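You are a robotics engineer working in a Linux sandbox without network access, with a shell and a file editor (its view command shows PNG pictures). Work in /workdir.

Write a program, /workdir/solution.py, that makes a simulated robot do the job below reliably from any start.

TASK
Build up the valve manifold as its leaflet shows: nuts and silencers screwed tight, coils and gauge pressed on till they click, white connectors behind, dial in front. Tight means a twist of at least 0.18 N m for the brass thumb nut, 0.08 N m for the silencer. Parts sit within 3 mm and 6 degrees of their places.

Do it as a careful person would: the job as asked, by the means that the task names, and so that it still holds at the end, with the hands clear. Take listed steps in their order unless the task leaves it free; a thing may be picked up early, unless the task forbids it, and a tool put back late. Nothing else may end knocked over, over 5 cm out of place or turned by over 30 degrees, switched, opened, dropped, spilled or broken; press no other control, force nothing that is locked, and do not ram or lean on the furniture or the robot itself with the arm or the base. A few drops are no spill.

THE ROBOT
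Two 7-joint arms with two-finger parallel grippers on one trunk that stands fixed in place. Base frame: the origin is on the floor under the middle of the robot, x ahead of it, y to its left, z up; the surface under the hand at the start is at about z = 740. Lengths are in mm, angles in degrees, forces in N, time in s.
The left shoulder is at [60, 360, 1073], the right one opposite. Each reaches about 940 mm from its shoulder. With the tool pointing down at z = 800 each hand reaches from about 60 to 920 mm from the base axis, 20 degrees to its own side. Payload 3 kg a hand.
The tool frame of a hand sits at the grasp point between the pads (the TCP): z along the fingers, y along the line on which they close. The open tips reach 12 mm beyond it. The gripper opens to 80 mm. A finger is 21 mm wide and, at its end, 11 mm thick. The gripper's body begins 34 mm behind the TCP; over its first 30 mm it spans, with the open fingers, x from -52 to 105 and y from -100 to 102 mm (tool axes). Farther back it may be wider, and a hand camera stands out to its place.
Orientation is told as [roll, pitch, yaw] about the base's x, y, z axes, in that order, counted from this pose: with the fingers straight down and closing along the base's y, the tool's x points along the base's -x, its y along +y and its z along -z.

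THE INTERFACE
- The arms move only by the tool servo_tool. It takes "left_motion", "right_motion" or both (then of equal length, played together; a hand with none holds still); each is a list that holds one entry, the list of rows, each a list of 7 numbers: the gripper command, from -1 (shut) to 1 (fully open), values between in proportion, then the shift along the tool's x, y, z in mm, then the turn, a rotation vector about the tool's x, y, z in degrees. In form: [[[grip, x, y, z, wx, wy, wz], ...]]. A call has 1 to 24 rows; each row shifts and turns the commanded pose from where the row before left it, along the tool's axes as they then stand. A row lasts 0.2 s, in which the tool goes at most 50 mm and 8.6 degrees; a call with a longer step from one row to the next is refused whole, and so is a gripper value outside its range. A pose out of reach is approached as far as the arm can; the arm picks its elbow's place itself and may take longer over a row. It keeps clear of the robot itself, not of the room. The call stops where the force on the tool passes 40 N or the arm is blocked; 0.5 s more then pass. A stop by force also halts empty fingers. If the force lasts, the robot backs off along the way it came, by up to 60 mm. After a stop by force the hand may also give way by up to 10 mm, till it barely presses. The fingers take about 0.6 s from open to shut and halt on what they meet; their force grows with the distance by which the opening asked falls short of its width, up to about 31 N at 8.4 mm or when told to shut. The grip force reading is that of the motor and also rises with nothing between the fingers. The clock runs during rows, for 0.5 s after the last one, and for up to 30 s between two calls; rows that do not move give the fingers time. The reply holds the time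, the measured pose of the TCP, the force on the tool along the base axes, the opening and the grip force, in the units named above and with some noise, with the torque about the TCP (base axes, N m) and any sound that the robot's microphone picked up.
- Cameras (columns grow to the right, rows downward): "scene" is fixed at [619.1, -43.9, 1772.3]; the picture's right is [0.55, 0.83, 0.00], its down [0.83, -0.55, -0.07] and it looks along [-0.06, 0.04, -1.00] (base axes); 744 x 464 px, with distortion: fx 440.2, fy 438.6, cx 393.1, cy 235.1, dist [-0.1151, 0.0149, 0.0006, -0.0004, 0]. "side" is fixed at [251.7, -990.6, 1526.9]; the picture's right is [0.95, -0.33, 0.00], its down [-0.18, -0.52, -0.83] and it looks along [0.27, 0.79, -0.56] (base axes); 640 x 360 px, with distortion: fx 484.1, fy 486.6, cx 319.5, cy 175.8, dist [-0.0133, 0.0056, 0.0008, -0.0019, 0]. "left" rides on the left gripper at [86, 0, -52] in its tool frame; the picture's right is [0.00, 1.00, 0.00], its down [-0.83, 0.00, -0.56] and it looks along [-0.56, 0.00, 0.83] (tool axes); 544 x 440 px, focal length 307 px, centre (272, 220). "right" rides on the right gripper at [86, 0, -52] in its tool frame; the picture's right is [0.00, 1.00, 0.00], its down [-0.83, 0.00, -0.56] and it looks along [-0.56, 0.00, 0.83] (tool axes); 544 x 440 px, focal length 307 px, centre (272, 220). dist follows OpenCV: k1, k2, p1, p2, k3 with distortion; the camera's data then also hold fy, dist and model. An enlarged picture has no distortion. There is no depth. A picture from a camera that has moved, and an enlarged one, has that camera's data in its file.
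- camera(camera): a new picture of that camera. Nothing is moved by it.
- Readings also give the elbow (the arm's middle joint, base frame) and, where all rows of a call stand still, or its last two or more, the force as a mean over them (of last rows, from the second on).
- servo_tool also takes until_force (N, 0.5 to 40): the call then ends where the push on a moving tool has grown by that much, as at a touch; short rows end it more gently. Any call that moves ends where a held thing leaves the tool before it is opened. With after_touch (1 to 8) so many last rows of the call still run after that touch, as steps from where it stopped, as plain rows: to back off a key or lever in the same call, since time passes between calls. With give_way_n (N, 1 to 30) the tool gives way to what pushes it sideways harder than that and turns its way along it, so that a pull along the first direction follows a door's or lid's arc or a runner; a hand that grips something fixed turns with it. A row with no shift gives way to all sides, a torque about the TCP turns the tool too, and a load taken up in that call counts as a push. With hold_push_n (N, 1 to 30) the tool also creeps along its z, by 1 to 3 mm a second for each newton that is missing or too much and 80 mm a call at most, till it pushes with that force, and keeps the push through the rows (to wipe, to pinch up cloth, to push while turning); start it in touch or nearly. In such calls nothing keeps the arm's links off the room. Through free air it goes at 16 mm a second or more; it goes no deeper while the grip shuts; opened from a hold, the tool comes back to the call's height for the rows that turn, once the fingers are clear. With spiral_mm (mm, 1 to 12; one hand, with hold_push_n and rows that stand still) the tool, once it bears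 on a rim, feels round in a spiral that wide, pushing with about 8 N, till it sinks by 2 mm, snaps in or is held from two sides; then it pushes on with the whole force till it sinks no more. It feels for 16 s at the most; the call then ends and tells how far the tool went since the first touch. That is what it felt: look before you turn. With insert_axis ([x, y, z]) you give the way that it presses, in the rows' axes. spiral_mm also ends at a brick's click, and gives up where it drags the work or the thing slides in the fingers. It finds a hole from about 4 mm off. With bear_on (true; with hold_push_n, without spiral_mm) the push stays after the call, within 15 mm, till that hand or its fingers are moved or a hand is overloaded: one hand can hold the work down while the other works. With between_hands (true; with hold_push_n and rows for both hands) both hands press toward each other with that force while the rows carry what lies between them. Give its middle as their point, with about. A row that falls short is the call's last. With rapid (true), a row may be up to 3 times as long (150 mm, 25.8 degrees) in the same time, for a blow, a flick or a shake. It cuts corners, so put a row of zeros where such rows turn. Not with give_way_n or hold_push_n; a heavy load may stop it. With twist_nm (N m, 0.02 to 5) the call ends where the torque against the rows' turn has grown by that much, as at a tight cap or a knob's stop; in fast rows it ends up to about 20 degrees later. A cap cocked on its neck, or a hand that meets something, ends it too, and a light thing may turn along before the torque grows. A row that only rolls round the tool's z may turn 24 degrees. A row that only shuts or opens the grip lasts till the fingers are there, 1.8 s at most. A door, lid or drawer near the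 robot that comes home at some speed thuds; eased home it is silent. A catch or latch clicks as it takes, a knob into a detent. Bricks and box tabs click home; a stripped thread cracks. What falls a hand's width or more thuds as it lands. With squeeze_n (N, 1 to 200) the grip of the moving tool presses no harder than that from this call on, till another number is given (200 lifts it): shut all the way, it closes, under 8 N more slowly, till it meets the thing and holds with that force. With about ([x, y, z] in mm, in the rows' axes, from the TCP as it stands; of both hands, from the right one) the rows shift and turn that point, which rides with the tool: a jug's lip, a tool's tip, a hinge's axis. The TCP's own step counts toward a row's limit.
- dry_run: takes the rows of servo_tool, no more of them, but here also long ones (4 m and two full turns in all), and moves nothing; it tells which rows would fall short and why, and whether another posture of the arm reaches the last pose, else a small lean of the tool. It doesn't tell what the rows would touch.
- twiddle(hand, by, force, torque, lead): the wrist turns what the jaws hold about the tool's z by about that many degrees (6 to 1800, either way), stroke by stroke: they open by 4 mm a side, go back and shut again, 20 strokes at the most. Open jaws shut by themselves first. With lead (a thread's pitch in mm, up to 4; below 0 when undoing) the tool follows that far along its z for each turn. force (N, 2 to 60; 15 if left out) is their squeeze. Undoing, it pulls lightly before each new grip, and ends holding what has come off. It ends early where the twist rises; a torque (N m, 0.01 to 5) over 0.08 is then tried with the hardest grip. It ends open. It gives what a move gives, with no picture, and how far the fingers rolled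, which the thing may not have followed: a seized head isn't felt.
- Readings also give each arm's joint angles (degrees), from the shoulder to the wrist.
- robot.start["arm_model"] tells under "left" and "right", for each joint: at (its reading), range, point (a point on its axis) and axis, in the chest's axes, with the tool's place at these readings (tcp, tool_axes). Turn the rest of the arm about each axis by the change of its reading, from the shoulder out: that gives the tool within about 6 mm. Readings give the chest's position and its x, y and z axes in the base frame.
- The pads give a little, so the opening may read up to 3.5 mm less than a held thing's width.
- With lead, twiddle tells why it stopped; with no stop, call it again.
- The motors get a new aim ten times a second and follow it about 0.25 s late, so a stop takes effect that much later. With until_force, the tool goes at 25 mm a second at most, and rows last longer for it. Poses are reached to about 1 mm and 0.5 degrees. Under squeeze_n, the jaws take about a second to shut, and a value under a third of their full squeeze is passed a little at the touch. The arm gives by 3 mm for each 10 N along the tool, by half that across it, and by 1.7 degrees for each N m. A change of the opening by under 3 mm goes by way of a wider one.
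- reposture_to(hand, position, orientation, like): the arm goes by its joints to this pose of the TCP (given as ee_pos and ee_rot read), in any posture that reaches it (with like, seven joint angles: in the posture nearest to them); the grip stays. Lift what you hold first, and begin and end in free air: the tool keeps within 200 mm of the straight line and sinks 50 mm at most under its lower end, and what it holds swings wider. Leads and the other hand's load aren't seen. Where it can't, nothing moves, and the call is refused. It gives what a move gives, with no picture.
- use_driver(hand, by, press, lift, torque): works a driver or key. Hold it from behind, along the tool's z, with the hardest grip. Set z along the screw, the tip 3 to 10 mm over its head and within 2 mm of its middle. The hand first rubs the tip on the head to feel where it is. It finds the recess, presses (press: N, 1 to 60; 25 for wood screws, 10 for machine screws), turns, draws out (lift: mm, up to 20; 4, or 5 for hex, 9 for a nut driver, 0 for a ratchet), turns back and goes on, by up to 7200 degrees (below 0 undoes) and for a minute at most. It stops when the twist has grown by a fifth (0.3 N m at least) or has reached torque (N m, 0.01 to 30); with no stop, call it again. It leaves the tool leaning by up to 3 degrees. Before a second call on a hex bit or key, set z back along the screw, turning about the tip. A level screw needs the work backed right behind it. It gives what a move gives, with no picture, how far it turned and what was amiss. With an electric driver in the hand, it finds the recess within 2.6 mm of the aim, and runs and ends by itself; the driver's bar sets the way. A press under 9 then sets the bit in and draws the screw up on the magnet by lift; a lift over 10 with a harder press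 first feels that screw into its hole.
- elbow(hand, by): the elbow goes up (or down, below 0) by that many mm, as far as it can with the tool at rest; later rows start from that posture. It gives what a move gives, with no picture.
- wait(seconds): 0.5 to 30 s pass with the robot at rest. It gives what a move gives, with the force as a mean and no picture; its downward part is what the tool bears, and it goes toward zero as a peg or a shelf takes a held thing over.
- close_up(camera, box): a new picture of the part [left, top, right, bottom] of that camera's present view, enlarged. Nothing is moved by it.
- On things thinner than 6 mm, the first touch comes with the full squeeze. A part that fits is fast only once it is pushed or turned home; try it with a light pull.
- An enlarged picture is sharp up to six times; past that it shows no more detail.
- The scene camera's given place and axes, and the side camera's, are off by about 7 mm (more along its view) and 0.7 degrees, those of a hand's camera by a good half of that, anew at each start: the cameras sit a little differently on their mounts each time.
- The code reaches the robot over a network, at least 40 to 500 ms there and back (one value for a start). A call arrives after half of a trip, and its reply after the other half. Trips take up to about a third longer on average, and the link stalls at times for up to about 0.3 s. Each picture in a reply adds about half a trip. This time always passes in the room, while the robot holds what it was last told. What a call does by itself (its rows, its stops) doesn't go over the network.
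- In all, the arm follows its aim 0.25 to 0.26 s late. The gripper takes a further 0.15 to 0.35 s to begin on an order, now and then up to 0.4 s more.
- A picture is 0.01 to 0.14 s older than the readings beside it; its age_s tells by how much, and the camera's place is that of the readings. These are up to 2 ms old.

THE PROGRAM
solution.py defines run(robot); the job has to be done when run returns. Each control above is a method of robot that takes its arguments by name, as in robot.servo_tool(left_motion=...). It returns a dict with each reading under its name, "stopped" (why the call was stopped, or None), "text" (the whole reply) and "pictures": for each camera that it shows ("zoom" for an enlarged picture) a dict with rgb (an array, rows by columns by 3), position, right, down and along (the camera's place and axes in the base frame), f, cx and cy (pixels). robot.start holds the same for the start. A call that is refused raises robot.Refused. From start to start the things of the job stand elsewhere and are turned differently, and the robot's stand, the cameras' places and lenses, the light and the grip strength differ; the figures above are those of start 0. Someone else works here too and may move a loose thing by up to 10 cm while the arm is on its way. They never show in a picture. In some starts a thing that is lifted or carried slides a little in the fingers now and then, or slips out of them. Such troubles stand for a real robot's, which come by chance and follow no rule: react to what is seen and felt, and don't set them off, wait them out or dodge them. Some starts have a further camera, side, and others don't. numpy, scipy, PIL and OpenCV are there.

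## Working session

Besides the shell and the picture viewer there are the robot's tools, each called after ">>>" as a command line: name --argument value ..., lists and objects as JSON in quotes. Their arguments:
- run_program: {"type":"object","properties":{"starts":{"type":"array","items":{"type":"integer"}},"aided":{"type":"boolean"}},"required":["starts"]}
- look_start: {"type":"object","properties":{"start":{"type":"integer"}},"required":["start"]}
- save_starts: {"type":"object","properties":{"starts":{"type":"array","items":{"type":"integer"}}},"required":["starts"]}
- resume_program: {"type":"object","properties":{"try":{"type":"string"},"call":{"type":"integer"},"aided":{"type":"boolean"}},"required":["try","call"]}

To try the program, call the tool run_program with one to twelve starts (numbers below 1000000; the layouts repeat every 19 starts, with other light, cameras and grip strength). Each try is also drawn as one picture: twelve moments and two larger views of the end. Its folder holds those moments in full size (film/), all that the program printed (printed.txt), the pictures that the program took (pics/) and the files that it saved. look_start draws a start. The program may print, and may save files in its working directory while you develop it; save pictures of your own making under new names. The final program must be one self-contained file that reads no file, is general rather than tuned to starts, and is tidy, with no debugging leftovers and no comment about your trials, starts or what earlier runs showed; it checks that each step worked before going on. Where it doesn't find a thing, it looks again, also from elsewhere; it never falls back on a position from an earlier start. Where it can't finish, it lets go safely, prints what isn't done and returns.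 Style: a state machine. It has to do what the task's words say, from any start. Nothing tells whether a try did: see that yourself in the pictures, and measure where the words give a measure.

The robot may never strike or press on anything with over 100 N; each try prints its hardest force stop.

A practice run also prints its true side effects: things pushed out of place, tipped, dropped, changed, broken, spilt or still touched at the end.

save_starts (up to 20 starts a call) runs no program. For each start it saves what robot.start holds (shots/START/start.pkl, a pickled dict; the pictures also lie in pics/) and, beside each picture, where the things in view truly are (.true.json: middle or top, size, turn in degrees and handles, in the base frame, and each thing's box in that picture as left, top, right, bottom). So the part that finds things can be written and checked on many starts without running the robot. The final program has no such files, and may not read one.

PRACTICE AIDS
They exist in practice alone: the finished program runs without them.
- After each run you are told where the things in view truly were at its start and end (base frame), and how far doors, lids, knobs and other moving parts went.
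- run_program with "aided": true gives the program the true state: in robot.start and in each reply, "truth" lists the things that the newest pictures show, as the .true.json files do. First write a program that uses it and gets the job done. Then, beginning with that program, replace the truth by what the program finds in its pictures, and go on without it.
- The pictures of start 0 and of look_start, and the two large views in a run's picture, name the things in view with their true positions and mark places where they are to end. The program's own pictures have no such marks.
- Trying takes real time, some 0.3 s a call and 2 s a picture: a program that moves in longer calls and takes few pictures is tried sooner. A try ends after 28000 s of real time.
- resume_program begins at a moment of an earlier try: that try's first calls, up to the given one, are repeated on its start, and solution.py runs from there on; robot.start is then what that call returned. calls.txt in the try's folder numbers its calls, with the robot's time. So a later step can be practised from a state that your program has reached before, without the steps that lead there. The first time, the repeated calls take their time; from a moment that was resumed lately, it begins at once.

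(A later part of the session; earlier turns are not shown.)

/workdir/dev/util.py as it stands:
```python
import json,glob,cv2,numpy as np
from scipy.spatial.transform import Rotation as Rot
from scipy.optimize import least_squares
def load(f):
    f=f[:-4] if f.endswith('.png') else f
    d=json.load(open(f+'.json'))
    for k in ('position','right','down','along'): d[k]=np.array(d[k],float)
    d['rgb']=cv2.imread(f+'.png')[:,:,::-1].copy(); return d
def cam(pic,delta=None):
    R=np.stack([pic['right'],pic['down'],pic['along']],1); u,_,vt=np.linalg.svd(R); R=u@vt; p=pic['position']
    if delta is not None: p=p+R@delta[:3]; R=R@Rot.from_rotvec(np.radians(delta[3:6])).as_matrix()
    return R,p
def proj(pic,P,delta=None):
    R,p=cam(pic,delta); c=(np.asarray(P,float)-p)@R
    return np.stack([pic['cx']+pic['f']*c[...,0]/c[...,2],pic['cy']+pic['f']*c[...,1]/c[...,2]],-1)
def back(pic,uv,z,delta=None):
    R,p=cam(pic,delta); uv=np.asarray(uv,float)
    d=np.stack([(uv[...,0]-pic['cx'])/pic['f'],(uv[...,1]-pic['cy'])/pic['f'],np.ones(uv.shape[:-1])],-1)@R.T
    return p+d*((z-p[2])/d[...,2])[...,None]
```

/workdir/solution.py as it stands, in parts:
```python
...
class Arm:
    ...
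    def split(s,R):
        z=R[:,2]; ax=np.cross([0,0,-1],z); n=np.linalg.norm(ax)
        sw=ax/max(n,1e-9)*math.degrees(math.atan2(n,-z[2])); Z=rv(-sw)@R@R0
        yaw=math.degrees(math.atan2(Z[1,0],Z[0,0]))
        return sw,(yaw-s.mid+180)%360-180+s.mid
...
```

View /tmp/a.png

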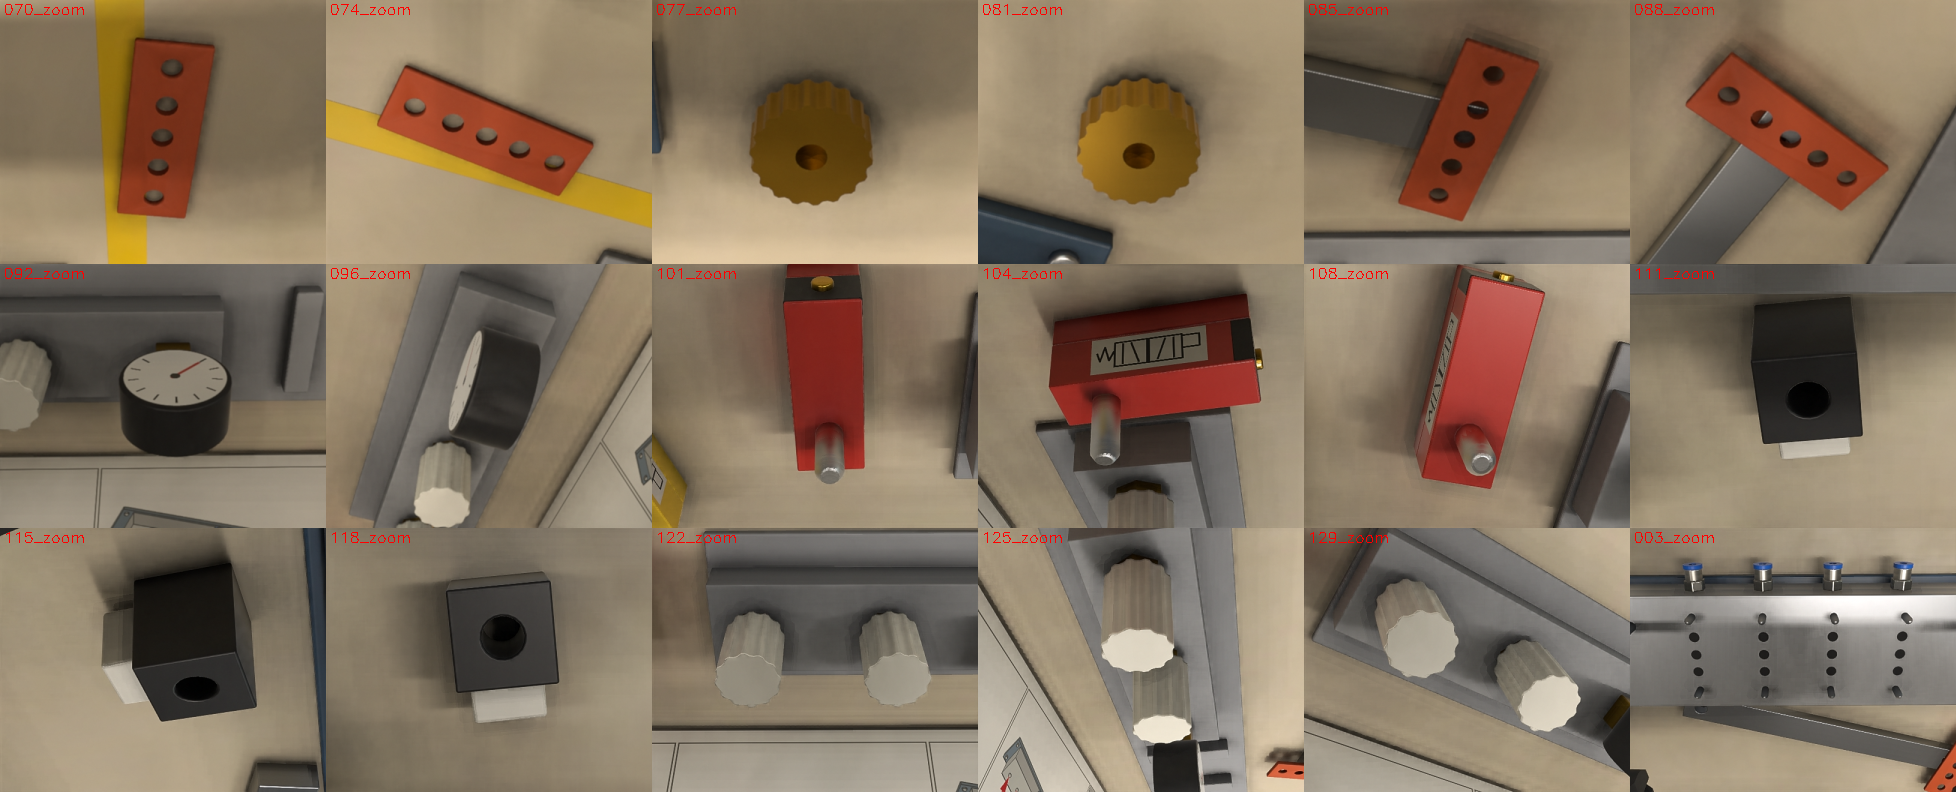

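View /tmp/b.png

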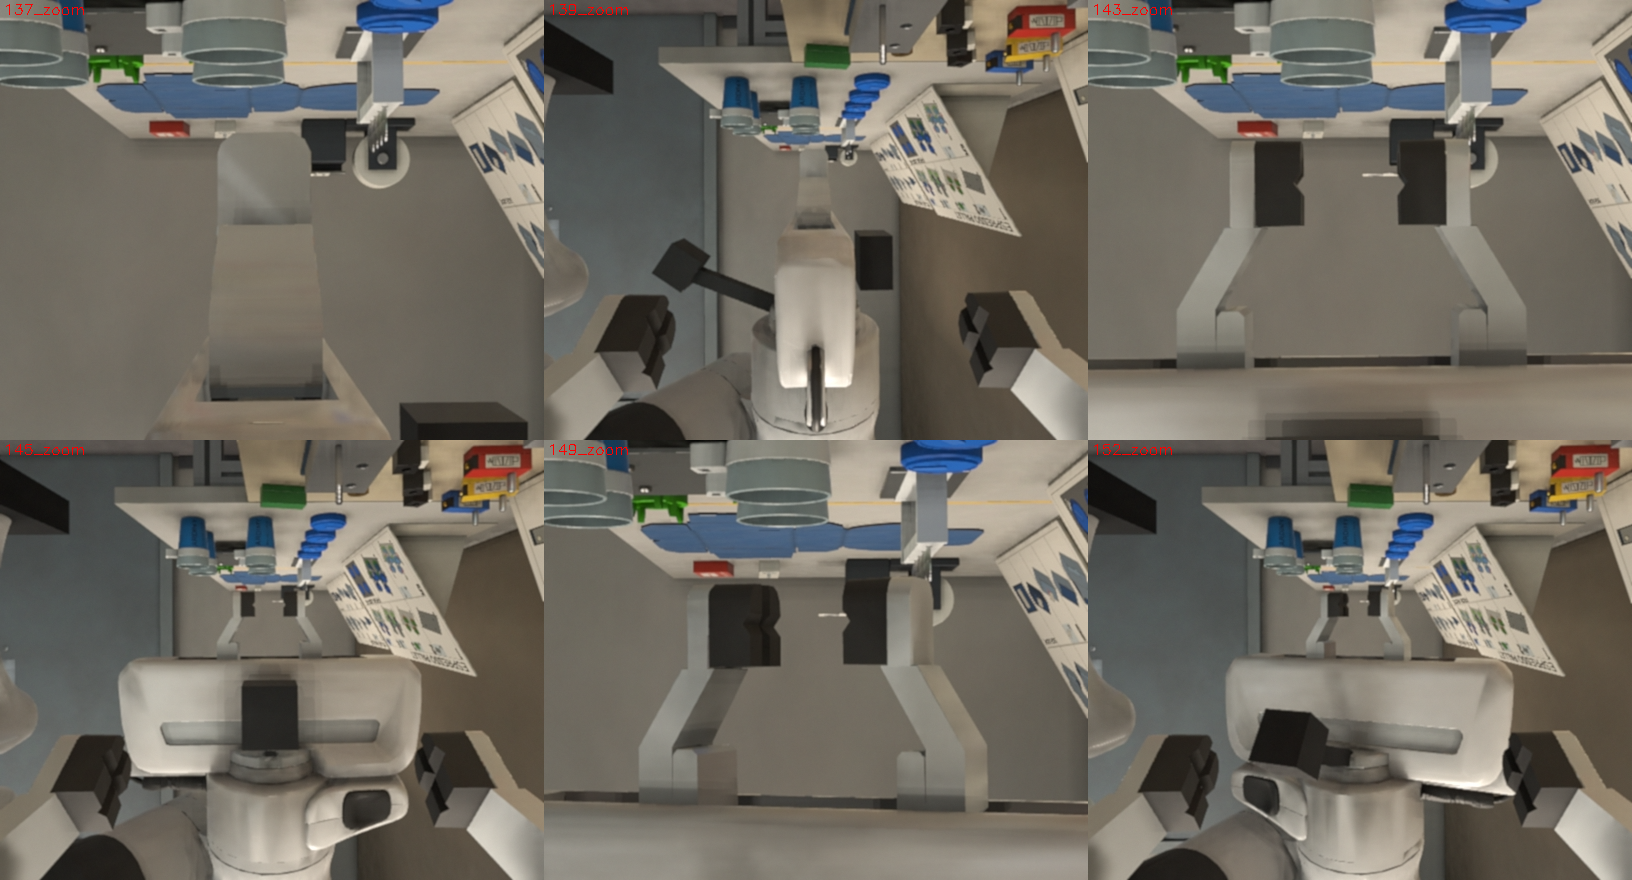

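```bash
cd /workdir/dev; cat > meas2.py <<'E'
from util import *
import pickle
np.set_printoptions(precision=1,suppress=True)
log=pickle.load(open('../runs/006_start0/log.pkl','rb'))
D=np.load('cal_left.npy')[4:]
H=[(log[i][3],log[i+1]) for i in range(len(log)) if log[i][0]=='hand']
def on(k,uv,axis,val):
    pic,(_,p,R,w)=H[k]; o=cam(pic,D)[1]; d=back(pic,uv,0,D)-o
    if d@cam(pic,D)[0][:,2]<0: d=-d
    o=R.T@(o-p); d=R.T@d; return o+d*(val-o[axis])/d[axis]
print(H[0][1][3],H[2][1][3])
print('finger side',[on(0,u,1,25) for u in((218,150),(311,150),(265,132),(216,226),(313,225))],[on(0,u,1,35) for u in((209,385),(324,385))])
print('finger front',[on(2,(u-1088,v),0,-10) for u,v in((1230,142),(1255,142),(1304,142),(1398,142),(1470,142),(1230,228),(1303,224),(1177,320),(1177,365),(1252,365),(1526,320),(1298,184))])
print('body end',[on(1,(u-544,v),1,100) for u,v in((778,240),(852,238),(778,385),(853,385),(815,229))])
print('box',[on(1,(u-544,v),1,18) for u,v in((857,236),(892,234),(857,290),(893,290))])
print('cam',[on(1,(u-544,v),1,12) for u,v in((683,239),(709,260),(690,291),(653,271),(773,300))])
print('wrist',[on(1,(u-544,v),1,0) for u,v in((752,330),(879,330),(752,400),(879,400))])
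print('body front',[on(3,(u,v-440),0,-20) for u,v in((120,675),(421,675),(130,660),(270,658),(132,772),(412,772))],[on(3,(u,v-440),0,-52) for u,v in((242,683),(297,683),(242,750))])
print('nose',[on(3,(u,v-440),0,-20) for u,v in((407,790),(400,825),(207,800),(330,860))])
E
python3 meas2.py
```

```text
20.3 20.3
finger side [array([ 8.5, 25. ,  7.7]), array([-9.4, 25. ,  7.6]), array([-0.6, 25. , 11.1]), array([ 9. , 25. , -6.9]), array([-9.7, 25. , -6.9])] [array([ 10.1,  35. , -36.2]), array([-11. ,  35. , -36.5])]
finger front [array([-10.,  24.,  11.]), array([-10. ,  18.9,  10.9]), array([-10. ,   8.9,  10.8]), array([-10. , -10.3,  10.6]), array([-10. , -25. ,  10.4]), array([-10. ,  24.2,  -6.6]), array([-10. ,   9.3,  -5.9]), array([-10. ,  35.1, -25.2]), array([-10. ,  35.2, -34.3]), array([-10. ,  20. , -34.5]), array([-10. , -35.9, -26. ]), array([-10. ,  10.2,   2.2])]
body end [array([ 15.6, 100. , -35.6]), array([-16.6, 100. , -35.1]), array([ 16.1, 100. , -98.1]), array([-16.4, 100. , -98.6]), array([ -0.5, 100. , -31. ])]
box [array([-28.5,  18. , -46. ]), array([-51.7,  18. , -45. ]), array([-28.1,  18. , -81.4]), array([-51.8,  18. , -81.7])]
cam [array([ 87.9,  12. , -47.6]), array([ 70.5,  12. , -61.9]), array([ 83.3,  12. , -82.4]), array([108. ,  12. , -68.8]), array([ 27.8,  12. , -89.1])]
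wrist [array([  44. ,    0. , -113.7]), array([ -45.4,    0. , -114.9]), array([  44.3,    0. , -162.3]), array([ -44.8,    0. , -163.7])]
body front [array([-20. ,  97. , -43.3]), array([-20. , -99.3, -45.6]), array([-20. ,  90.4, -33.6]), array([-20. ,  -0.7, -33.4]), array([ -20. ,   89.7, -106.2]), array([ -20. ,  -92.4, -108.7])] [array([-52. ,  15.2, -44. ]), array([-52. , -15.9, -44.4]), array([-52. ,  15.5, -81.7])]
nose [array([ -20. ,  -89. , -120.3]), array([ -20. ,  -84.1, -142.9]), array([ -20. ,   41.2, -125. ]), array([ -20. ,  -38.2, -164.9])]
```

```bash
mkdir -p /workdir/src && cd /workdir/src && cat > 10_base.py <<'E'
"""Builds up the valve manifold as its leaflet shows.

Lengths are in mm, angles in degrees, forces in N. A pose is a 4 x 4 matrix in the
base frame unless its name says otherwise.
"""
import itertools
import math

import cv2
import numpy as np
from scipy.optimize import least_squares
from scipy.spatial.transform import Rotation


class Trouble(Exception):
    """A step did not go as planned."""


# ---------------------------------------------------------------- poses

def vec(*values):
    return np.array(values, float)


def unit(v):
    return v / np.maximum(np.linalg.norm(v, axis=-1, keepdims=True), 1e-9)


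def shift(x=0.0, y=0.0, z=0.0):
    pose = np.eye(4)
    pose[:3, 3] = x, y, z
    return pose


def turn(x=0.0, y=0.0, z=0.0):
    """The pose of a rotation vector."""
    pose = np.eye(4)
    pose[:3, :3] = cv2.Rodrigues(np.radians(vec(x, y, z)))[0]
    return pose


def inverse(pose):
    result = np.eye(4)
    result[:3, :3] = pose[:3, :3].T
    result[:3, 3] = -pose[:3, 3] @ pose[:3, :3]
    return result


def apply(pose, points):
    return np.asarray(points, float) @ pose[:3, :3].T + pose[:3, 3]


def rotation_vector(pose):
    return np.degrees(Rotation.from_matrix(pose[:3, :3]).as_rotvec())


def placed(pose, position):
    """The same orientation at another position."""
    result = pose.copy()
    result[:3, 3] = position
    return result


def swing(start, end):
    """The shortest rotation vector that takes one direction into another."""
    axis = np.cross(start, end)
    return unit(axis) * math.degrees(math.atan2(np.linalg.norm(axis), np.dot(start, end)))


def angle_between(a, b):
    return math.degrees(math.acos(np.clip(unit(a) @ unit(b), -1, 1)))


def heading(direction):
    return math.degrees(math.atan2(direction[1], direction[0]))


def distance(a, b):
    return float(np.linalg.norm(a[:3, 3] - b[:3, 3]))


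def twist(a, b):
    return float(np.linalg.norm(rotation_vector(inverse(a) @ b)))


UP = vec(0, 0, 1)
DOWN = turn(y=180)


def tool_down(yaw=0.0, pitch=0.0):
    """A hand pointing down; a positive pitch makes its camera look down more steeply."""
    return turn(z=yaw) @ turn(y=pitch) @ DOWN


E
cat > 30_view.py <<'E'
# ---------------------------------------------------------------- pictures

CAMERA_IN_TOOL = np.array([[0, -0.8264, -0.5631, 86], [1, 0, 0, 0],
                           [0, -0.5631, 0.8264, -52], [0, 0, 0, 1]])
WIDTH, HEIGHT, FOCAL = 544, 440, 307


class Lens:
    """What is learnt about a hand's camera: its true mount and its colour cast."""

    def __init__(self):
        self.mount = CAMERA_IN_TOOL.copy()
        self.gain = np.ones(3, np.float32)


class View:
    """A picture of a hand's camera with the pose and the opening that the hand had."""

    def __init__(self, picture, lens, position, opening):
        axes = np.stack([picture[name] for name in ("right", "down", "along")], axis=1)
        self.tool = shift(*position)
        self.tool[:3, :3] = Rotation.from_matrix(axes @ CAMERA_IN_TOOL[:3, :3].T).as_matrix()
        self.lens, self.opening = lens, opening
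        self.rgb = np.asarray(picture["rgb"], np.uint8)
        self.focal = picture["f"]
        self.centre = vec(picture["cx"], picture["cy"]) - 0.5
        self.maps = {}

    @property
    def camera(self):
        return self.tool @ self.lens.mount

    def project(self, points):
        local = apply(inverse(self.camera), points)
        return self.centre + self.focal * local[..., :2] / np.maximum(local[..., 2:], 1.0)

    def rays(self, pixels):
        flat = (np.asarray(pixels, float) - self.centre) / self.focal
        return np.concatenate([flat, np.ones_like(flat[..., :1])], -1) @ self.camera[:3, :3].T

    def onto(self, pixels, height):
        """Where the rays of these pixels meet a level plane."""
        eye, rays = self.camera[:3, 3], self.rays(pixels)
        return eye + rays * ((height - eye[2]) / np.minimum(rays[..., 2:], -1e-3))

    def scale(self, points):
        """Pixels per mm at these points."""
        return self.focal / np.maximum(apply(inverse(self.camera), points)[..., 2], 1.0)

    def covers(self, pixels, margin=2):
        size = vec(self.rgb.shape[1], self.rgb.shape[0]) - 1
        return np.all((pixels >= margin) & (pixels <= size - margin), axis=-1)

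    def grey(self):
        return cv2.cvtColor(self.rgb, cv2.COLOR_RGB2GRAY).astype(np.float32)


def sample(image, pixels):
    pixels = np.asarray(pixels, np.float32)
    return cv2.remap(image, pixels[..., 0], pixels[..., 1], cv2.INTER_LINEAR,
                     borderMode=cv2.BORDER_REPLICATE)


def plane_grid(xs, ys, z=0.0):
    x, y = np.meshgrid(xs, ys, indexing="ij")
    return np.stack([x, y, np.full(x.shape, z)], axis=-1)


def disc(radius):
    size = 2 * int(round(radius)) + 1
    return cv2.getStructuringElement(cv2.MORPH_ELLIPSE, (size, size))


E
cat > 35_calib.py <<'E'
# ---------------------------------------------------------------- manifold and camera mounts

def dark_spots(view, frame, xs, ys, radius):
    """How much darker than its surroundings each point of the frame's plane looks."""
    step = xs[1] - xs[0]
    pixels = view.project(apply(frame, plane_grid(xs, ys)))
    flat = cv2.GaussianBlur(sample(view.grey(), pixels), (0, 0), 0.6)
    around = cv2.morphologyEx(flat, cv2.MORPH_CLOSE, disc(radius / step))
    return (1 - flat / np.maximum(around, 20)) * (around > 20) * view.covers(pixels)


def match_manifold(view, frame, reach, yaws):
    """The level pose near the frame that best explains the holes and pins in the view."""
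    step = 0.75
    xs = np.arange(-reach[0] - 90, reach[0] + 90, step)
    ys = np.arange(-reach[1] - 190, reach[1] + 190, step)
    small, large = (cv2.GaussianBlur(dark_spots(view, frame, xs, ys, radius), (0, 0), 1.3)
                    for radius in (4.5, 9))
    sight = apply(inverse(frame), view.camera[:3, 3])
    pins = PINS + vec(*(-4 * sight[:2] / sight[2]), 0)
    rows, columns = int(2 * reach[0] / step), int(2 * reach[1] / step)
    best = 0, frame
    for yaw in yaws:
        total = np.zeros((rows, columns), np.float32)
        for spots, points, weight in ((small, PORTS, 1), (small, pins, 0.5), (large, SOCKETS, 1)):
            for x, y, _ in apply(turn(z=yaw), points):
                i, j = int(round((x + 90) / step)), int(round((y + 190) / step))
                total += weight * np.minimum(spots[i:i + rows, j:j + columns], 0.45)
        i, j = np.unravel_index(total.argmax(), total.shape)
        if total[i, j] > best[0]:
            best = total[i, j], frame @ shift(i * step - reach[0], j * step - reach[1]) @ turn(z=yaw)
    return best


def port_pixels(view, frame):
    """The ports that the view shows clearly: their places on the manifold and their pixels."""
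    xs = np.arange(-6, 6.01, 0.2)
    grid = plane_grid(xs, xs)
    radius = np.linalg.norm(grid, axis=-1)
    grey, found = view.grey(), []
    for port in PORTS:
        centre = port.copy()
        for _ in range(4):
            pixels = view.project(apply(frame, centre + grid))
            patch = sample(grey, pixels)
            dark, light = np.median(patch[radius < 1.8]), np.percentile(patch[abs(radius - 4) < 0.5], 35)
            weight = np.clip((light - patch) / max(light - dark, 1) * 2 - 0.5, 0, 1) * (radius < 4)
            centre = centre + (grid * weight[..., None]).sum((0, 1)) / max(weight.sum(), 1)
        is_round = weight[abs(radius - 3.7) < 0.3].mean() < 0.06 and weight[radius < 2].mean() > 0.9
        if is_round and dark < 0.75 * light and view.covers(pixels).all():
            found.append((port, view.project(apply(frame, centre))))
    return found


def adjust(sightings, frame):
    """Fits the manifold's pose and the cameras' mounts to the ports seen.

    The mounts are updated in place. Returns the pose and the misfit in mm.
    """
    lenses = list({id(view.lens): view.lens for view, _ in sightings}.values())

    def unpack(x):
        for k, lens in enumerate(lenses):
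            error = x[4 + 6 * k:10 + 6 * k]
            lens.mount = CAMERA_IN_TOOL @ shift(*error[:3]) @ turn(*error[3:])
        return frame @ shift(*x[:3]) @ turn(z=x[3])

    def misfits(x):
        pose, result = unpack(x), []
        for view, found in sightings:
            points = apply(pose, [port for port, _ in found])
            result.append((view.project(points) - [pixel for _, pixel in found]) / view.scale(points)[:, None])
        return np.concatenate(result).ravel()

    weights = np.concatenate([[0, 0, 0.02, 0]] + [[0.03] * 3 + [0.3] * 3] * len(lenses))
    x = least_squares(lambda x: np.concatenate([misfits(x), weights * x]), np.zeros(len(weights)),
                      loss="soft_l1", f_scale=0.3).x
    return unpack(x), float(np.sqrt(np.mean(misfits(x) ** 2)))


E
cat > 20_consts.py <<'E'
TABLE_Z = 740.0
MANIFOLD_HEIGHT = 32.0
STATIONS = (54.0, 18.0, -18.0, -54.0)
PORTS = np.array([(x, y, 0) for y in STATIONS for x in (-10, 0, 10)], float)
PINS = np.array([(x, y, 0) for y in STATIONS for x in (-21, 21)], float)
SOCKETS = np.array([(8, 127, 0), (12, -124, 0), (12, -170, 0)], float)
E
cd ../dev; cat > t_cal.py <<'E'
import pickle,time
for f in ('10_base','20_consts','30_view','35_calib'): exec(open(f'../src/{f}.py').read())
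np.set_printoptions(precision=2,suppress=True,linewidth=200)
log=pickle.load(open('../runs/006_start0/log.pkl','rb'))
for mode in ('ee','ee0','cam'):
  allS=[]
  for side in ('right','left'):
    lens=Lens(); S=[]; fr=shift(600,0,772)
    for e in log:
        if e[0]=='cal' and e[1]==side:
            v=View(e[3],lens,e[4 if mode=='ee' else 2][side+'_ee_pos'],80)
            if mode=='cam': v.tool[:3,3]=e[3]['position']-v.tool[:3,:3]@CAMERA_IN_TOOL[:3,3]
            sc,f=match_manifold(v,fr,(25,25),np.arange(-3,3.1,1)); P=port_pixels(v,f); S.append((v,P))
    fr2,err=adjust(S,fr); d=inverse(CAMERA_IN_TOOL)@lens.mount
    print(mode,side,[len(p) for _,p in S],fr2[:3,3],heading(fr2[:3,0]),err,d[:3,3],rotation_vector(d))
    allS+=S
    if mode=='ee': np.save(f'mount_{side}.npy',lens.mount)
  print(adjust(allS,fr))
E
python3 t_cal.py
```

```text
ee right [12, 12, 12, 12, 8, 12, 12, 12, 12] [610.09   2.15 772.04] 0.004990152193596185 0.056924638357576496 [-2.5   1.46  4.94] [-0.5  -0.23  0.22]
ee left [12, 12, 12, 12, 8, 12, 12, 12, 12] [610.05   2.06 771.94] -0.028665049071501043 0.06566200964305836 [-0.69 -1.43  0.85] [-0.25  0.47  0.45]
(array([[  1.  ,   0.  ,   0.  , 610.08],
       [ -0.  ,   1.  ,   0.  ,   2.11],
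       [  0.  ,   0.  ,   1.  , 772.01],
       [  0.  ,   0.  ,   0.  ,   1.  ]]), 0.0657246913587274)
ee0 right [12, 12, 12, 12, 8, 12, 12, 12, 12] [610.11   2.12 772.05] 0.06251898315287988 0.04953887782998246 [-2.33  1.24  4.93] [-0.58 -0.28  0.16]
ee0 left [12, 12, 12, 12, 8, 12, 12, 12, 12] [610.09   2.06 771.91] 0.016737340722689786 0.05958673115864973 [-0.64 -1.07  0.75] [-0.16  0.46  0.41]
(array([[  1.  ,  -0.  ,   0.  , 610.1 ],
       [  0.  ,   1.  ,   0.  ,   2.09],
       [  0.  ,   0.  ,   1.  , 771.99],
       [  0.  ,   0.  ,   0.  ,   1.  ]]), 0.05783985674722123)
cam right [12, 12, 12, 12, 8, 12, 12, 12, 12] [610.19   2.72 771.77] -0.1314100646525535 0.08880261627202762 [-2.64  2.16  5.61] [-0.35 -0.25  0.34]
cam left [12, 12, 12, 12, 8, 12, 12, 12, 12] [610.48   1.98 773.39] -0.02853881029548086 0.10645468880838292 [-0.65 -0.95 -0.09] [-0.41  0.43  0.44]
(array([[  1.  ,   0.  ,   0.  , 610.37],
       [ -0.  ,   1.  ,   0.  ,   2.39],
       [  0.  ,   0.  ,   1.  , 772.85],
       [  0.  ,   0.  ,   0.  ,   1.  ]]), 0.22322269116566862)
```

```bash
cd /workdir/src && cat > 60_hand.py <<'E'
# ---------------------------------------------------------------- hands

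class Hand:
    """One arm with its gripper and camera."""

    def __init__(self, robot, side):
        self.robot, self.side = robot, side
        self.outward = 1 if side == "left" else -1
        self.shoulder = (np.array(robot.start["chest position"])
                         + robot.start["arm_model"][side]["point"][0])
        self.lens = Lens()
        self.read(robot.start)
        self.aim = self.pose.copy()
        self.grip = self.opening if self.squeeze < 3 else 0.0

    def read(self, reply):
        self.pose = shift(*reply[self.side + "_ee_pos"])
        angles = Rotation.from_euler("xyz", reply[self.side + "_ee_rot"], degrees=True)
        self.pose[:3, :3] = angles.as_matrix() @ DOWN[:3, :3]
        self.opening = reply[self.side + "_gripper_width"]
        self.squeeze = reply[self.side + "_gripper_force"]
        self.force = np.array(reply[self.side + "_ft_force"])
        self.stopped, self.text = reply.get("stopped"), reply["text"]

    def lean_and_roll(self, pose):
        """An orientation as a lean from straight down and a yaw within the wrist's range."""
        lean = swing(-UP, pose[:3, 2])
        yaw = heading(-(turn(*-lean) @ pose)[:3, 0])
        middle = heading(pose[:3, 3] - self.shoulder) - 45 * self.outward
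        return lean, (yaw - middle + 180) % 360 - 180 + middle, middle

    def reaches(self, pose):
        _, yaw, middle = self.lean_and_roll(pose)
        wrist = apply(inverse(pose @ shift(z=-210)), self.shoulder)
        stretch = math.hypot(math.hypot(wrist[0], wrist[1]) - 88, wrist[2])
        return stretch < 708 and abs(yaw - middle) < 152

    def rows(self, poses, grip, step, angle=7.5):
        result, last = [], self.aim
        for pose in poses:
            (lean0, yaw0, _), (lean1, yaw1, _) = self.lean_and_roll(last), self.lean_and_roll(pose)
            start, way = last[:3, 3], pose[:3, 3] - last[:3, 3]
            count = math.ceil(max(np.linalg.norm(way) / step, 0.5,
                                  (np.linalg.norm(lean1 - lean0) + abs(yaw1 - yaw0)) / angle))
            for share in np.arange(1, count + 1) / count:
                now = placed(turn(*(lean0 + share * (lean1 - lean0))) @ tool_down(yaw0 + share * (yaw1 - yaw0)),
                             start + share * way)
                change = inverse(last) @ now
                result.append([grip / 40 - 1, *change[:3, 3], *rotation_vector(change)])
                last = now
        return [[float(value) for value in row] for row in result]

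    def still(self, count):
        return [[self.grip / 40 - 1] + [0.0] * 6] * count

    def play(self, rows, **options):
        for first in range(0, len(rows), 24):
            self.read(self.robot.servo_tool(**{self.side + "_motion": [rows[first:first + 24]]}, **options))
            if self.stopped:
                self.aim = self.pose.copy()
                return

    def can_follow(self, poses):
        rows = self.rows(poses, self.grip, 250, 70)
        if len(rows) > 24:
            return False
        return "short" not in self.robot.dry_run(**{self.side + "_motion": [rows]})["text"]

    def move(self, *poses, grip=None, step=40.0):
        """Goes through these poses in free air and comes to rest at the last."""
        self.grip = self.grip if grip is None else grip
        self.play(self.rows(poses, self.grip, step) + self.still(2))
        goal = poses[-1]
        if self.stopped or distance(self.pose, goal) > 3 or twist(self.pose, goal) > 2:
            self.aim = self.pose.copy()
            raise Trouble(f"the {self.side} hand did not get to {goal[:3, 3].round()}: {self.stopped}")
        error = inverse(goal) @ self.pose
        self.aim = goal @ shift(*0.25 * error[:3, 3]) @ turn(*0.25 * rotation_vector(error))

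    def look(self, point=None, span=None):
        """A picture; with a point, enlarged so that it shows span mm around it."""
        if point is None:
            picture = self.robot.camera(camera=self.side)["pictures"][self.side]
        else:
            local = apply(inverse(self.pose @ self.lens.mount), point)
            size = vec(WIDTH, HEIGHT)
            box = size * np.clip(span * FOCAL / local[2] / HEIGHT, 1 / 6, 1)
            corner = np.clip(size / 2 + FOCAL * local[:2] / local[2] - box / 2, 0, size - box)
            edges = [int(value) for value in (*corner, *(corner + box))]
            picture = self.robot.close_up(camera=self.side, box=edges)["pictures"]["zoom"]
        return View(picture, self.lens, self.pose[:3, 3], self.opening)

    def facing(self, point, away, orientation):
        """The pose in which the camera has the point in its middle, that far away."""
        camera = orientation @ self.lens.mount
        return placed(orientation, point - away * camera[:3, 2] - camera[:3, 3])


E
cd ../dev; cat > e5.py <<'E'
import pickle,time
np.set_printoptions(precision=2,suppress=True,linewidth=200)
def run(robot):
    t0=time.time()
    hands=[Hand(robot,s) for s in ('right','left')]
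    park=lambda h: placed(tool_down(),vec(430,400*h.outward,1020))
    hands[1].move(park(hands[1]))
    h=hands[0]; h.move(placed(tool_down(0,12),vec(540,-60,1000)))
    first=h.look()
    sc,frame=match_manifold(first,shift(630,0,TABLE_Z+MANIFOLD_HEIGHT),(130,200),np.arange(-20,20.1,1.5))
    print('first',sc,frame[:3,3],heading(frame[:3,0]))
    S=[]; survey=[]; close=[]
    for h in hands:
        o=h.outward; T=frame[:3,3]
        for yaw,pitch,d,off in ((0,8,190,(0,80*o,0)),(0,8,190,(0,-80*o,0)),(-20*o,26,160,(0,0,0)),(-75*o,0,190,(0,0,0)),(-150*o,0,170,(0,0,0))):
            p=h.facing(T+off,d,tool_down(yaw,pitch))
            if not h.reaches(p): print('noreach',h.side,yaw,pitch)
            try: h.move(p)
            except Trouble as e: print(e)
            v=h.look(T,150); sc,f=match_manifold(v,frame,(20,20),np.arange(-3,3.1,1)); P=port_pixels(v,f)
            if len(P)>=6: S.append((v,P))
            else: print('few',len(P),sc)
        frame,err=adjust(S,frame); print(h.side,[len(p) for _,p in S],frame[:3,3],heading(frame[:3,0]),err)
        T=frame[:3,3]
        for x,y,pitch in ((0,80,10),(100,80,0),(110,240,0),(0,240,10)):
            p=placed(tool_down(0,pitch),vec(T[0]+x,T[1]+y*o,990))
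            if not h.reaches(p): print('noreach',h.side,x,y)
            try: h.move(p)
            except Trouble as e: print(e)
            survey.append((h.side,h.look()))
        h.move(park(h))
    pack=lambda s,v: (s,{k:x for k,x in v.__dict__.items() if k!='lens'})
    pickle.dump(dict(frame=frame,mounts={h.side:h.lens.mount for h in hands},first=pack('right',first),survey=[pack(*x) for x in survey],cal=[pack('right' if v.lens is hands[0].lens else 'left',v) for v,_ in S]),open('data.pkl','wb'))
    print('real',time.time()-t0)
E
cat ../src/{10_base,20_consts,30_view,35_calib,60_hand}.py e5.py > ../solution.py
```

```text
(no output)
```

>>> run_program --starts '[1,5,10,11]'

```text
start 1: the program ran to its end; ended at 67 s after 41 calls; force stops 0; side effects: none; picture: runs/007_start1/film.png
truly, at the start (base frame, mm): valve gasket middle [536.0, 88.0, 741.0], turned -37.0 degrees; valve gasket middle [715.0, 249.0, 741.0], turned 101.0 degrees; valve gasket middle [687.0, 160.0, 741.0], turned 45.0 degrees; valve gasket middle [703.0, -68.0, 749.0], turned -128.0 degrees; blue valve middle [786.0, -262.0, 761.0], turned -99.0 degrees; yellow valve middle [775.0, -210.0, 761.0], turned -86.0 degrees; red valve middle [775.0, -165.0, 761.0], turned -92.0 degrees; blanking block middle [541.0, -85.0, 752.0], turned -147.0 degrees; clamp bar middle [699.0, 17.0, 744.0], turned -92.0 degrees; solenoid coil middle [703.0, -146.0, 752.0], turned -85.0 degrees; solenoid coil middle [674.0, -199.0, 752.0], turned -96.0 degrees; solenoid coil middle [656.0, -260.0, 752.0], turned -77.0 degrees; brass thumb nut middle [570.0, 200.0, 747.0], turned 63.0 degrees; silencer middle [780.0, -45.0, 773.0], turned 0.0 degrees; brass thumb nut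 middle [605.0, -264.0, 747.0], turned -15.0 degrees; silencer middle [776.0, -134.0, 758.0], turned 67.0 degrees
truly, at the end (base frame, mm): valve gasket middle [536.0, 88.0, 741.0], turned -37.0 degrees; valve gasket middle [715.0, 249.0, 741.0], turned 101.0 degrees; valve gasket middle [687.0, 160.0, 741.0], turned 45.0 degrees; valve gasket middle [703.0, -68.0, 749.0], turned -128.0 degrees; blue valve middle [786.0, -262.0, 761.0], turned -99.0 degrees; yellow valve middle [775.0, -210.0, 761.0], turned -86.0 degrees; red valve middle [775.0, -165.0, 761.0], turned -92.0 degrees; blanking block middle [541.0, -85.0, 752.0], turned -147.0 degrees; clamp bar middle [699.0, 17.0, 744.0], turned -92.0 degrees; solenoid coil middle [703.0, -146.0, 752.0], turned -85.0 degrees; solenoid coil middle [674.0, -199.0, 752.0], turned -96.0 degrees; solenoid coil middle [656.0, -260.0, 752.0], turned -77.0 degrees; brass thumb nut middle [570.0, 200.0, 747.0], turned 63.0 degrees; silencer middle [780.0, -45.0, 773.0], turned 0.0 degrees; brass thumb nut middle [605.0, -264.0, 747.0], turned -15.0 degrees; silencer middle [776.0, -134.0, 758.0], turned 67.0 degrees
first 8.549998 [609.5   7.  772. ] -0.5
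right [12, 12, 12, 12, 12] [609.77   2.02 771.85] 0.01370181726726595 0.06490770075440584
left [12, 12, 12, 12, 12, 12, 12, 12, 12, 12] [609.72   2.08 771.45] -0.04910422656898438 0.07598899106973224
real 96.08749961853027

start 5: the program crashed; ended at 0 s after 1 calls; force stops 0; side effects: none; picture: runs/007_start5/film.png
truly, at the start (base frame, mm): valve gasket middle [702.0, 48.0, 749.0], turned 83.0 degrees; valve gasket middle [630.0, 180.0, 741.0], turned -10.0 degrees; valve gasket middle [818.0, 33.0, 744.0], turned -171.0 degrees; valve gasket middle [719.0, 91.0, 745.0], turned -29.0 degrees; blue valve middle [802.0, -375.0, 761.0], turned -87.0 degrees; yellow valve middle [675.0, -185.0, 761.0], turned -91.0 degrees; red valve middle [779.0, -281.0, 761.0], turned 60.0 degrees; blanking block middle [683.0, -118.0, 752.0], turned 109.0 degrees; clamp bar middle [689.0, 84.0, 744.0], turned 96.0 degrees; solenoid coil middle [686.0, -249.0, 752.0], turned -82.0 degrees; solenoid coil middle [714.0, -294.0, 752.0], turned 106.0 degrees; solenoid coil middle [600.0, -326.0, 752.0], turned -69.0 degrees; brass thumb nut middle [627.0, 116.0, 747.0], turned 28.0 degrees; silencer middle [780.0, -145.0, 773.0], turned 0.0 degrees; brass thumb nut middle [651.0, -318.0, 748.0], turned 79.0 degrees; silencer middle [820.0, -232.0, 751.0], turned 163.0 degrees
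truly, at the end (base frame, mm): valve gasket middle [702.0, 48.0, 749.0], turned 83.0 degrees; valve gasket middle [630.0, 180.0, 741.0], turned -10.0 degrees; valve gasket middle [818.0, 33.0, 744.0], turned -171.0 degrees; valve gasket middle [719.0, 91.0, 745.0], turned -29.0 degrees; blue valve middle [802.0, -375.0, 761.0], turned -87.0 degrees; yellow valve middle [675.0, -185.0, 761.0], turned -91.0 degrees; red valve middle [779.0, -281.0, 761.0], turned 60.0 degrees; blanking block middle [683.0, -118.0, 752.0], turned 109.0 degrees; clamp bar middle [689.0, 84.0, 744.0], turned 96.0 degrees; solenoid coil middle [686.0, -249.0, 752.0], turned -82.0 degrees; solenoid coil middle [714.0, -294.0, 752.0], turned 106.0 degrees; solenoid coil middle [600.0, -326.0, 752.0], turned -69.0 degrees; brass thumb nut middle [627.0, 116.0, 747.0], turned 28.0 degrees; silencer middle [780.0, -145.0, 773.0], turned 0.0 degrees; brass thumb nut middle [651.0, -318.0, 748.0], turned 79.0 degrees; silencer middle [820.0, -232.0, 751.0], turned 163.0 degrees
Traceback (most recent call last):
  File "solution.py", line 358, in run
    hands[1].move(park(hands[1]))
    ~~~~~~~~~~~~~^^^^^^^^^^^^^^^^
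  File "solution.py", line 325, in move
    self.play(self.rows(poses, self.grip, step) + self.still(2))
    ~~~~~~~~~^^^^^^^^^^^^^^^^^^^^^^^^^^^^^^^^^^^^^^^^^^^^^^^^^^^
  File "solution.py", line 311, in play
    self.read(self.robot.servo_tool(**{self.side + "_motion": [rows[first:first + 24]]}, **options))
              ~~~~~~~~~~~~~~~~~~~~~^^^^^^^^^^^^^^^^^^^^^^^^^^^^^^^^^^^^^^^^^^^^^^^^^^^^^^^^^^^^^^^^
Refused: 1.005 is not a number from -1 to 1

start 10: the program crashed; ended at 58 s after 41 calls; force stops 0; side effects: none; picture: runs/007_start10/film.png
truly, at the start (base frame, mm): valve gasket middle [682.0, 236.0, 749.0], turned 91.0 degrees; valve gasket middle [684.0, 301.0, 749.0], turned -39.0 degrees; valve gasket middle [790.0, 204.0, 750.0], turned 59.0 degrees; valve gasket middle [714.0, 69.0, 741.0], turned -17.0 degrees; blue valve middle [793.0, -220.0, 761.0], turned -90.0 degrees; yellow valve middle [766.0, -146.0, 761.0], turned -89.0 degrees; red valve middle [795.0, -106.0, 761.0], turned -91.0 degrees; blanking block middle [565.0, 287.0, 752.0], turned 156.0 degrees; clamp bar middle [677.0, 238.0, 744.0], turned 93.0 degrees; solenoid coil middle [684.0, -95.0, 752.0], turned -69.0 degrees; solenoid coil middle [695.0, -143.0, 752.0], turned -82.0 degrees; solenoid coil middle [708.0, -197.0, 752.0], turned 135.0 degrees; brass thumb nut middle [617.0, 269.0, 747.0], turned -2.0 degrees; silencer middle [788.0, 8.0, 773.0], turned 3.0 degrees; brass thumb nut middle [646.0, -219.0, 747.0], turned 18.0 degrees; silencer middle [791.0, -44.0, 773.0], turned 3.0 degrees
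truly, at the end (base frame, mm): valve gasket middle [682.0, 236.0, 749.0], turned 91.0 degrees; valve gasket middle [684.0, 301.0, 749.0], turned -39.0 degrees; valve gasket middle [790.0, 204.0, 750.0], turned 59.0 degrees; valve gasket middle [714.0, 69.0, 741.0], turned -17.0 degrees; blue valve middle [793.0, -220.0, 761.0], turned -90.0 degrees; yellow valve middle [766.0, -146.0, 761.0], turned -89.0 degrees; red valve middle [795.0, -106.0, 761.0], turned -91.0 degrees; blanking block middle [565.0, 287.0, 752.0], turned 156.0 degrees; clamp bar middle [677.0, 238.0, 744.0], turned 93.0 degrees; solenoid coil middle [684.0, -95.0, 752.0], turned -69.0 degrees; solenoid coil middle [695.0, -143.0, 752.0], turned -82.0 degrees; solenoid coil middle [708.0, -197.0, 752.0], turned 135.0 degrees; brass thumb nut middle [617.0, 269.0, 747.0], turned -2.0 degrees; silencer middle [788.0, 8.0, 773.0], turned 3.0 degrees; brass thumb nut middle [646.0, -219.0, 747.0], turned 18.0 degrees; silencer middle [791.0, -44.0, 773.0], turned 3.0 degrees
first 8.540592 [608.75  54.25 772.  ] 1.0
noreach right 20 26
the right hand did not get to [638.  65. 846.]: None
right [12, 12, 12, 12, 12] [609.99  51.97 772.12] 0.0691436067942423 0.05989741150916622
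the right hand did not get to [710. -28. 990.]: None
the right hand did not get to [ 720. -188.  990.]: None
the right hand did not get to [ 610. -188.  990.]: None
left [12, 12, 12, 12, 12, 12, 12, 12, 12, 12] [609.99  52.   772.05] 0.009861088470225982 0.0794932775001966
the left hand did not get to [610. 292. 990.]: None
Traceback (most recent call last):
  File "solution.py", line 382, in run
    h.move(park(h))
    ~~~~~~^^^^^^^^^
  File "solution.py", line 329, in move
    raise Trouble(f"the {self.side} hand did not get to {goal[:3, 3].round()}: {self.stopped}")
<run_path>.Trouble: the left hand did not get to [ 430.  400. 1020.]: None

start 11: the program crashed; ended at 0 s after 1 calls; force stops 0; side effects: none; picture: runs/007_start11/film.png
truly, at the start (base frame, mm): valve gasket middle [607.0, 339.0, 741.0], turned 154.0 degrees; valve gasket middle [740.0, 176.0, 749.0], turned 84.0 degrees; valve gasket middle [760.0, 151.0, 748.0], turned 103.0 degrees; valve gasket middle [680.0, 316.0, 741.0], turned 136.0 degrees; blue valve middle [840.0, -203.0, 761.0], turned -79.0 degrees; yellow valve middle [817.0, -141.0, 761.0], turned -91.0 degrees; red valve middle [733.0, -53.0, 761.0], turned -98.0 degrees; blanking block middle [754.0, 7.0, 752.0], turned 22.0 degrees; clamp bar middle [746.0, 160.0, 744.0], turned -90.0 degrees; solenoid coil middle [771.0, -97.0, 752.0], turned -88.0 degrees; solenoid coil middle [846.0, -97.0, 752.0], turned -73.0 degrees; solenoid coil middle [718.0, -117.0, 752.0], turned -104.0 degrees; brass thumb nut middle [696.0, 231.0, 747.0], turned 18.0 degrees; silencer middle [843.0, 30.0, 773.0], turned 1.0 degrees; brass thumb nut middle [618.0, -188.0, 747.0], turned 13.0 degrees; silencer middle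 [844.0, -22.0, 773.0], turned 1.0 degrees
truly, at the end (base frame, mm): valve gasket middle [607.0, 339.0, 741.0], turned 154.0 degrees; valve gasket middle [740.0, 176.0, 749.0], turned 84.0 degrees; valve gasket middle [760.0, 151.0, 748.0], turned 103.0 degrees; valve gasket middle [680.0, 316.0, 741.0], turned 136.0 degrees; blue valve middle [840.0, -203.0, 761.0], turned -79.0 degrees; yellow valve middle [817.0, -141.0, 761.0], turned -91.0 degrees; red valve middle [733.0, -53.0, 761.0], turned -98.0 degrees; blanking block middle [754.0, 7.0, 752.0], turned 22.0 degrees; clamp bar middle [746.0, 160.0, 744.0], turned -90.0 degrees; solenoid coil middle [771.0, -97.0, 752.0], turned -88.0 degrees; solenoid coil middle [846.0, -97.0, 752.0], turned -73.0 degrees; solenoid coil middle [718.0, -117.0, 752.0], turned -104.0 degrees; brass thumb nut middle [696.0, 231.0, 747.0], turned 18.0 degrees; silencer middle [843.0, 30.0, 773.0], turned 1.0 degrees; brass thumb nut middle [618.0, -188.0, 747.0], turned 13.0 degrees; silencer middle [844.0, -22.0, 773.0], turned 1.0 degrees
Traceback (most recent call last):
  File "solution.py", line 358, in run
    hands[1].move(park(hands[1]))
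    ~~~~~~~~~~~~~^^^^^^^^^^^^^^^^
  File "solution.py", line 325, in move
    self.play(self.rows(poses, self.grip, step) + self.still(2))
    ~~~~~~~~~^^^^^^^^^^^^^^^^^^^^^^^^^^^^^^^^^^^^^^^^^^^^^^^^^^^
  File "solution.py", line 311, in play
    self.read(self.robot.servo_tool(**{self.side + "_motion": [rows[first:first + 24]]}, **options))
              ~~~~~~~~~~~~~~~~~~~~~^^^^^^^^^^^^^^^^^^^^^^^^^^^^^^^^^^^^^^^^^^^^^^^^^^^^^^^^^^^^^^^^
Refused: 1.0025 is not a number from -1 to 1
```

```bash
cd /workdir/src && python3 - <<'E'
s=open('60_hand.py').read()
s=s.replace("self.grip = self.opening if self.squeeze < 3 else 0.0","self.grip = min(self.opening, 80.0) if self.squeeze < 3 else 0.0")
s=s.replace("""        goal = poses[-1]
        if self.stopped or distance(self.pose, goal) > 3 or twist(self.pose, goal) > 2:
            self.aim = self.pose.copy()
""","""        goal = poses[-1]
        if self.stopped or distance(self.pose, goal) > 3 or twist(self.pose, goal) > 2:
            if not self.stopped:
                self.aim = goal
""")
open('60_hand.py','w').write(s)
s=open('../dev/e5.py').read()
s=s.replace("    print('first',sc,frame[:3,3],heading(frame[:3,0]))\n","")
s=s.replace("(-20*o,26,160,(0,0,0))","(15*o,-18,150,(0,0,0))").replace("(-75*o,0,190,(0,0,0))","(-90*o,12,170,(0,0,0))")
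s=s.replace("except Trouble as e: print(e)","except Trouble as e: print(e,[l for l in h.text.split('\\n') if not l.startswith(('left_','right_','chest','t:','left joints','right joints'))])")
s=s.replace("frame,err=adjust(S,frame); print(h.side,[len(p) for _,p in S],frame[:3,3],heading(frame[:3,0]),err)","frame,err=adjust(S,frame); print(frame[:3,3],round(heading(frame[:3,0]),2),round(err,2),end=' ')")
s=s.replace("            if not h.reaches(p): print('noreach',h.side,x,y)\n","            while not h.reaches(p): p=shift(-10)@p\n")
s=s.replace("""        h.move(park(h))
""","""        for t in things:
            c=vec(*t['centre'])
            if (c[1]-T[1]>-30)!=(o>0): continue
            for pitch,dx in ((0,0),(0,-20),(-10,-30),(-15,-50),(-20,-70),(-25,-90)):
                p=placed(tool_down(0,pitch),vec(c[0]+dx,c[1],860))
                if h.reaches(p): break
            h.move(p); close.append((h.side,h.look(c,200 if t['name']=='clamp bar' else 110)))
        h.move(park(h))
""")
s=s.replace("    S=[]; survey","""    things=list({tuple(t['centre']):t for t in robot.start['truth']}.values())
    sil=[t for t in things if t['name']=='silencer']; g=max(sil,key=lambda t:t['centre'][1])['centre']
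    things=sorted(things+[dict(name='gauge',centre=[g[0],g[1]+55,785])],key=lambda t:t['centre'][1])
    S=[]; survey""").replace("cal=[","things=things,close=[pack(*x) for x in close],cal=[")
open('../dev/e5.py','w').write(s)
E
cd ../dev; cat ../src/{10_base,20_consts,30_view,35_calib,60_hand}.py e5.py > ../solution.py
```

```text
(no output)
```

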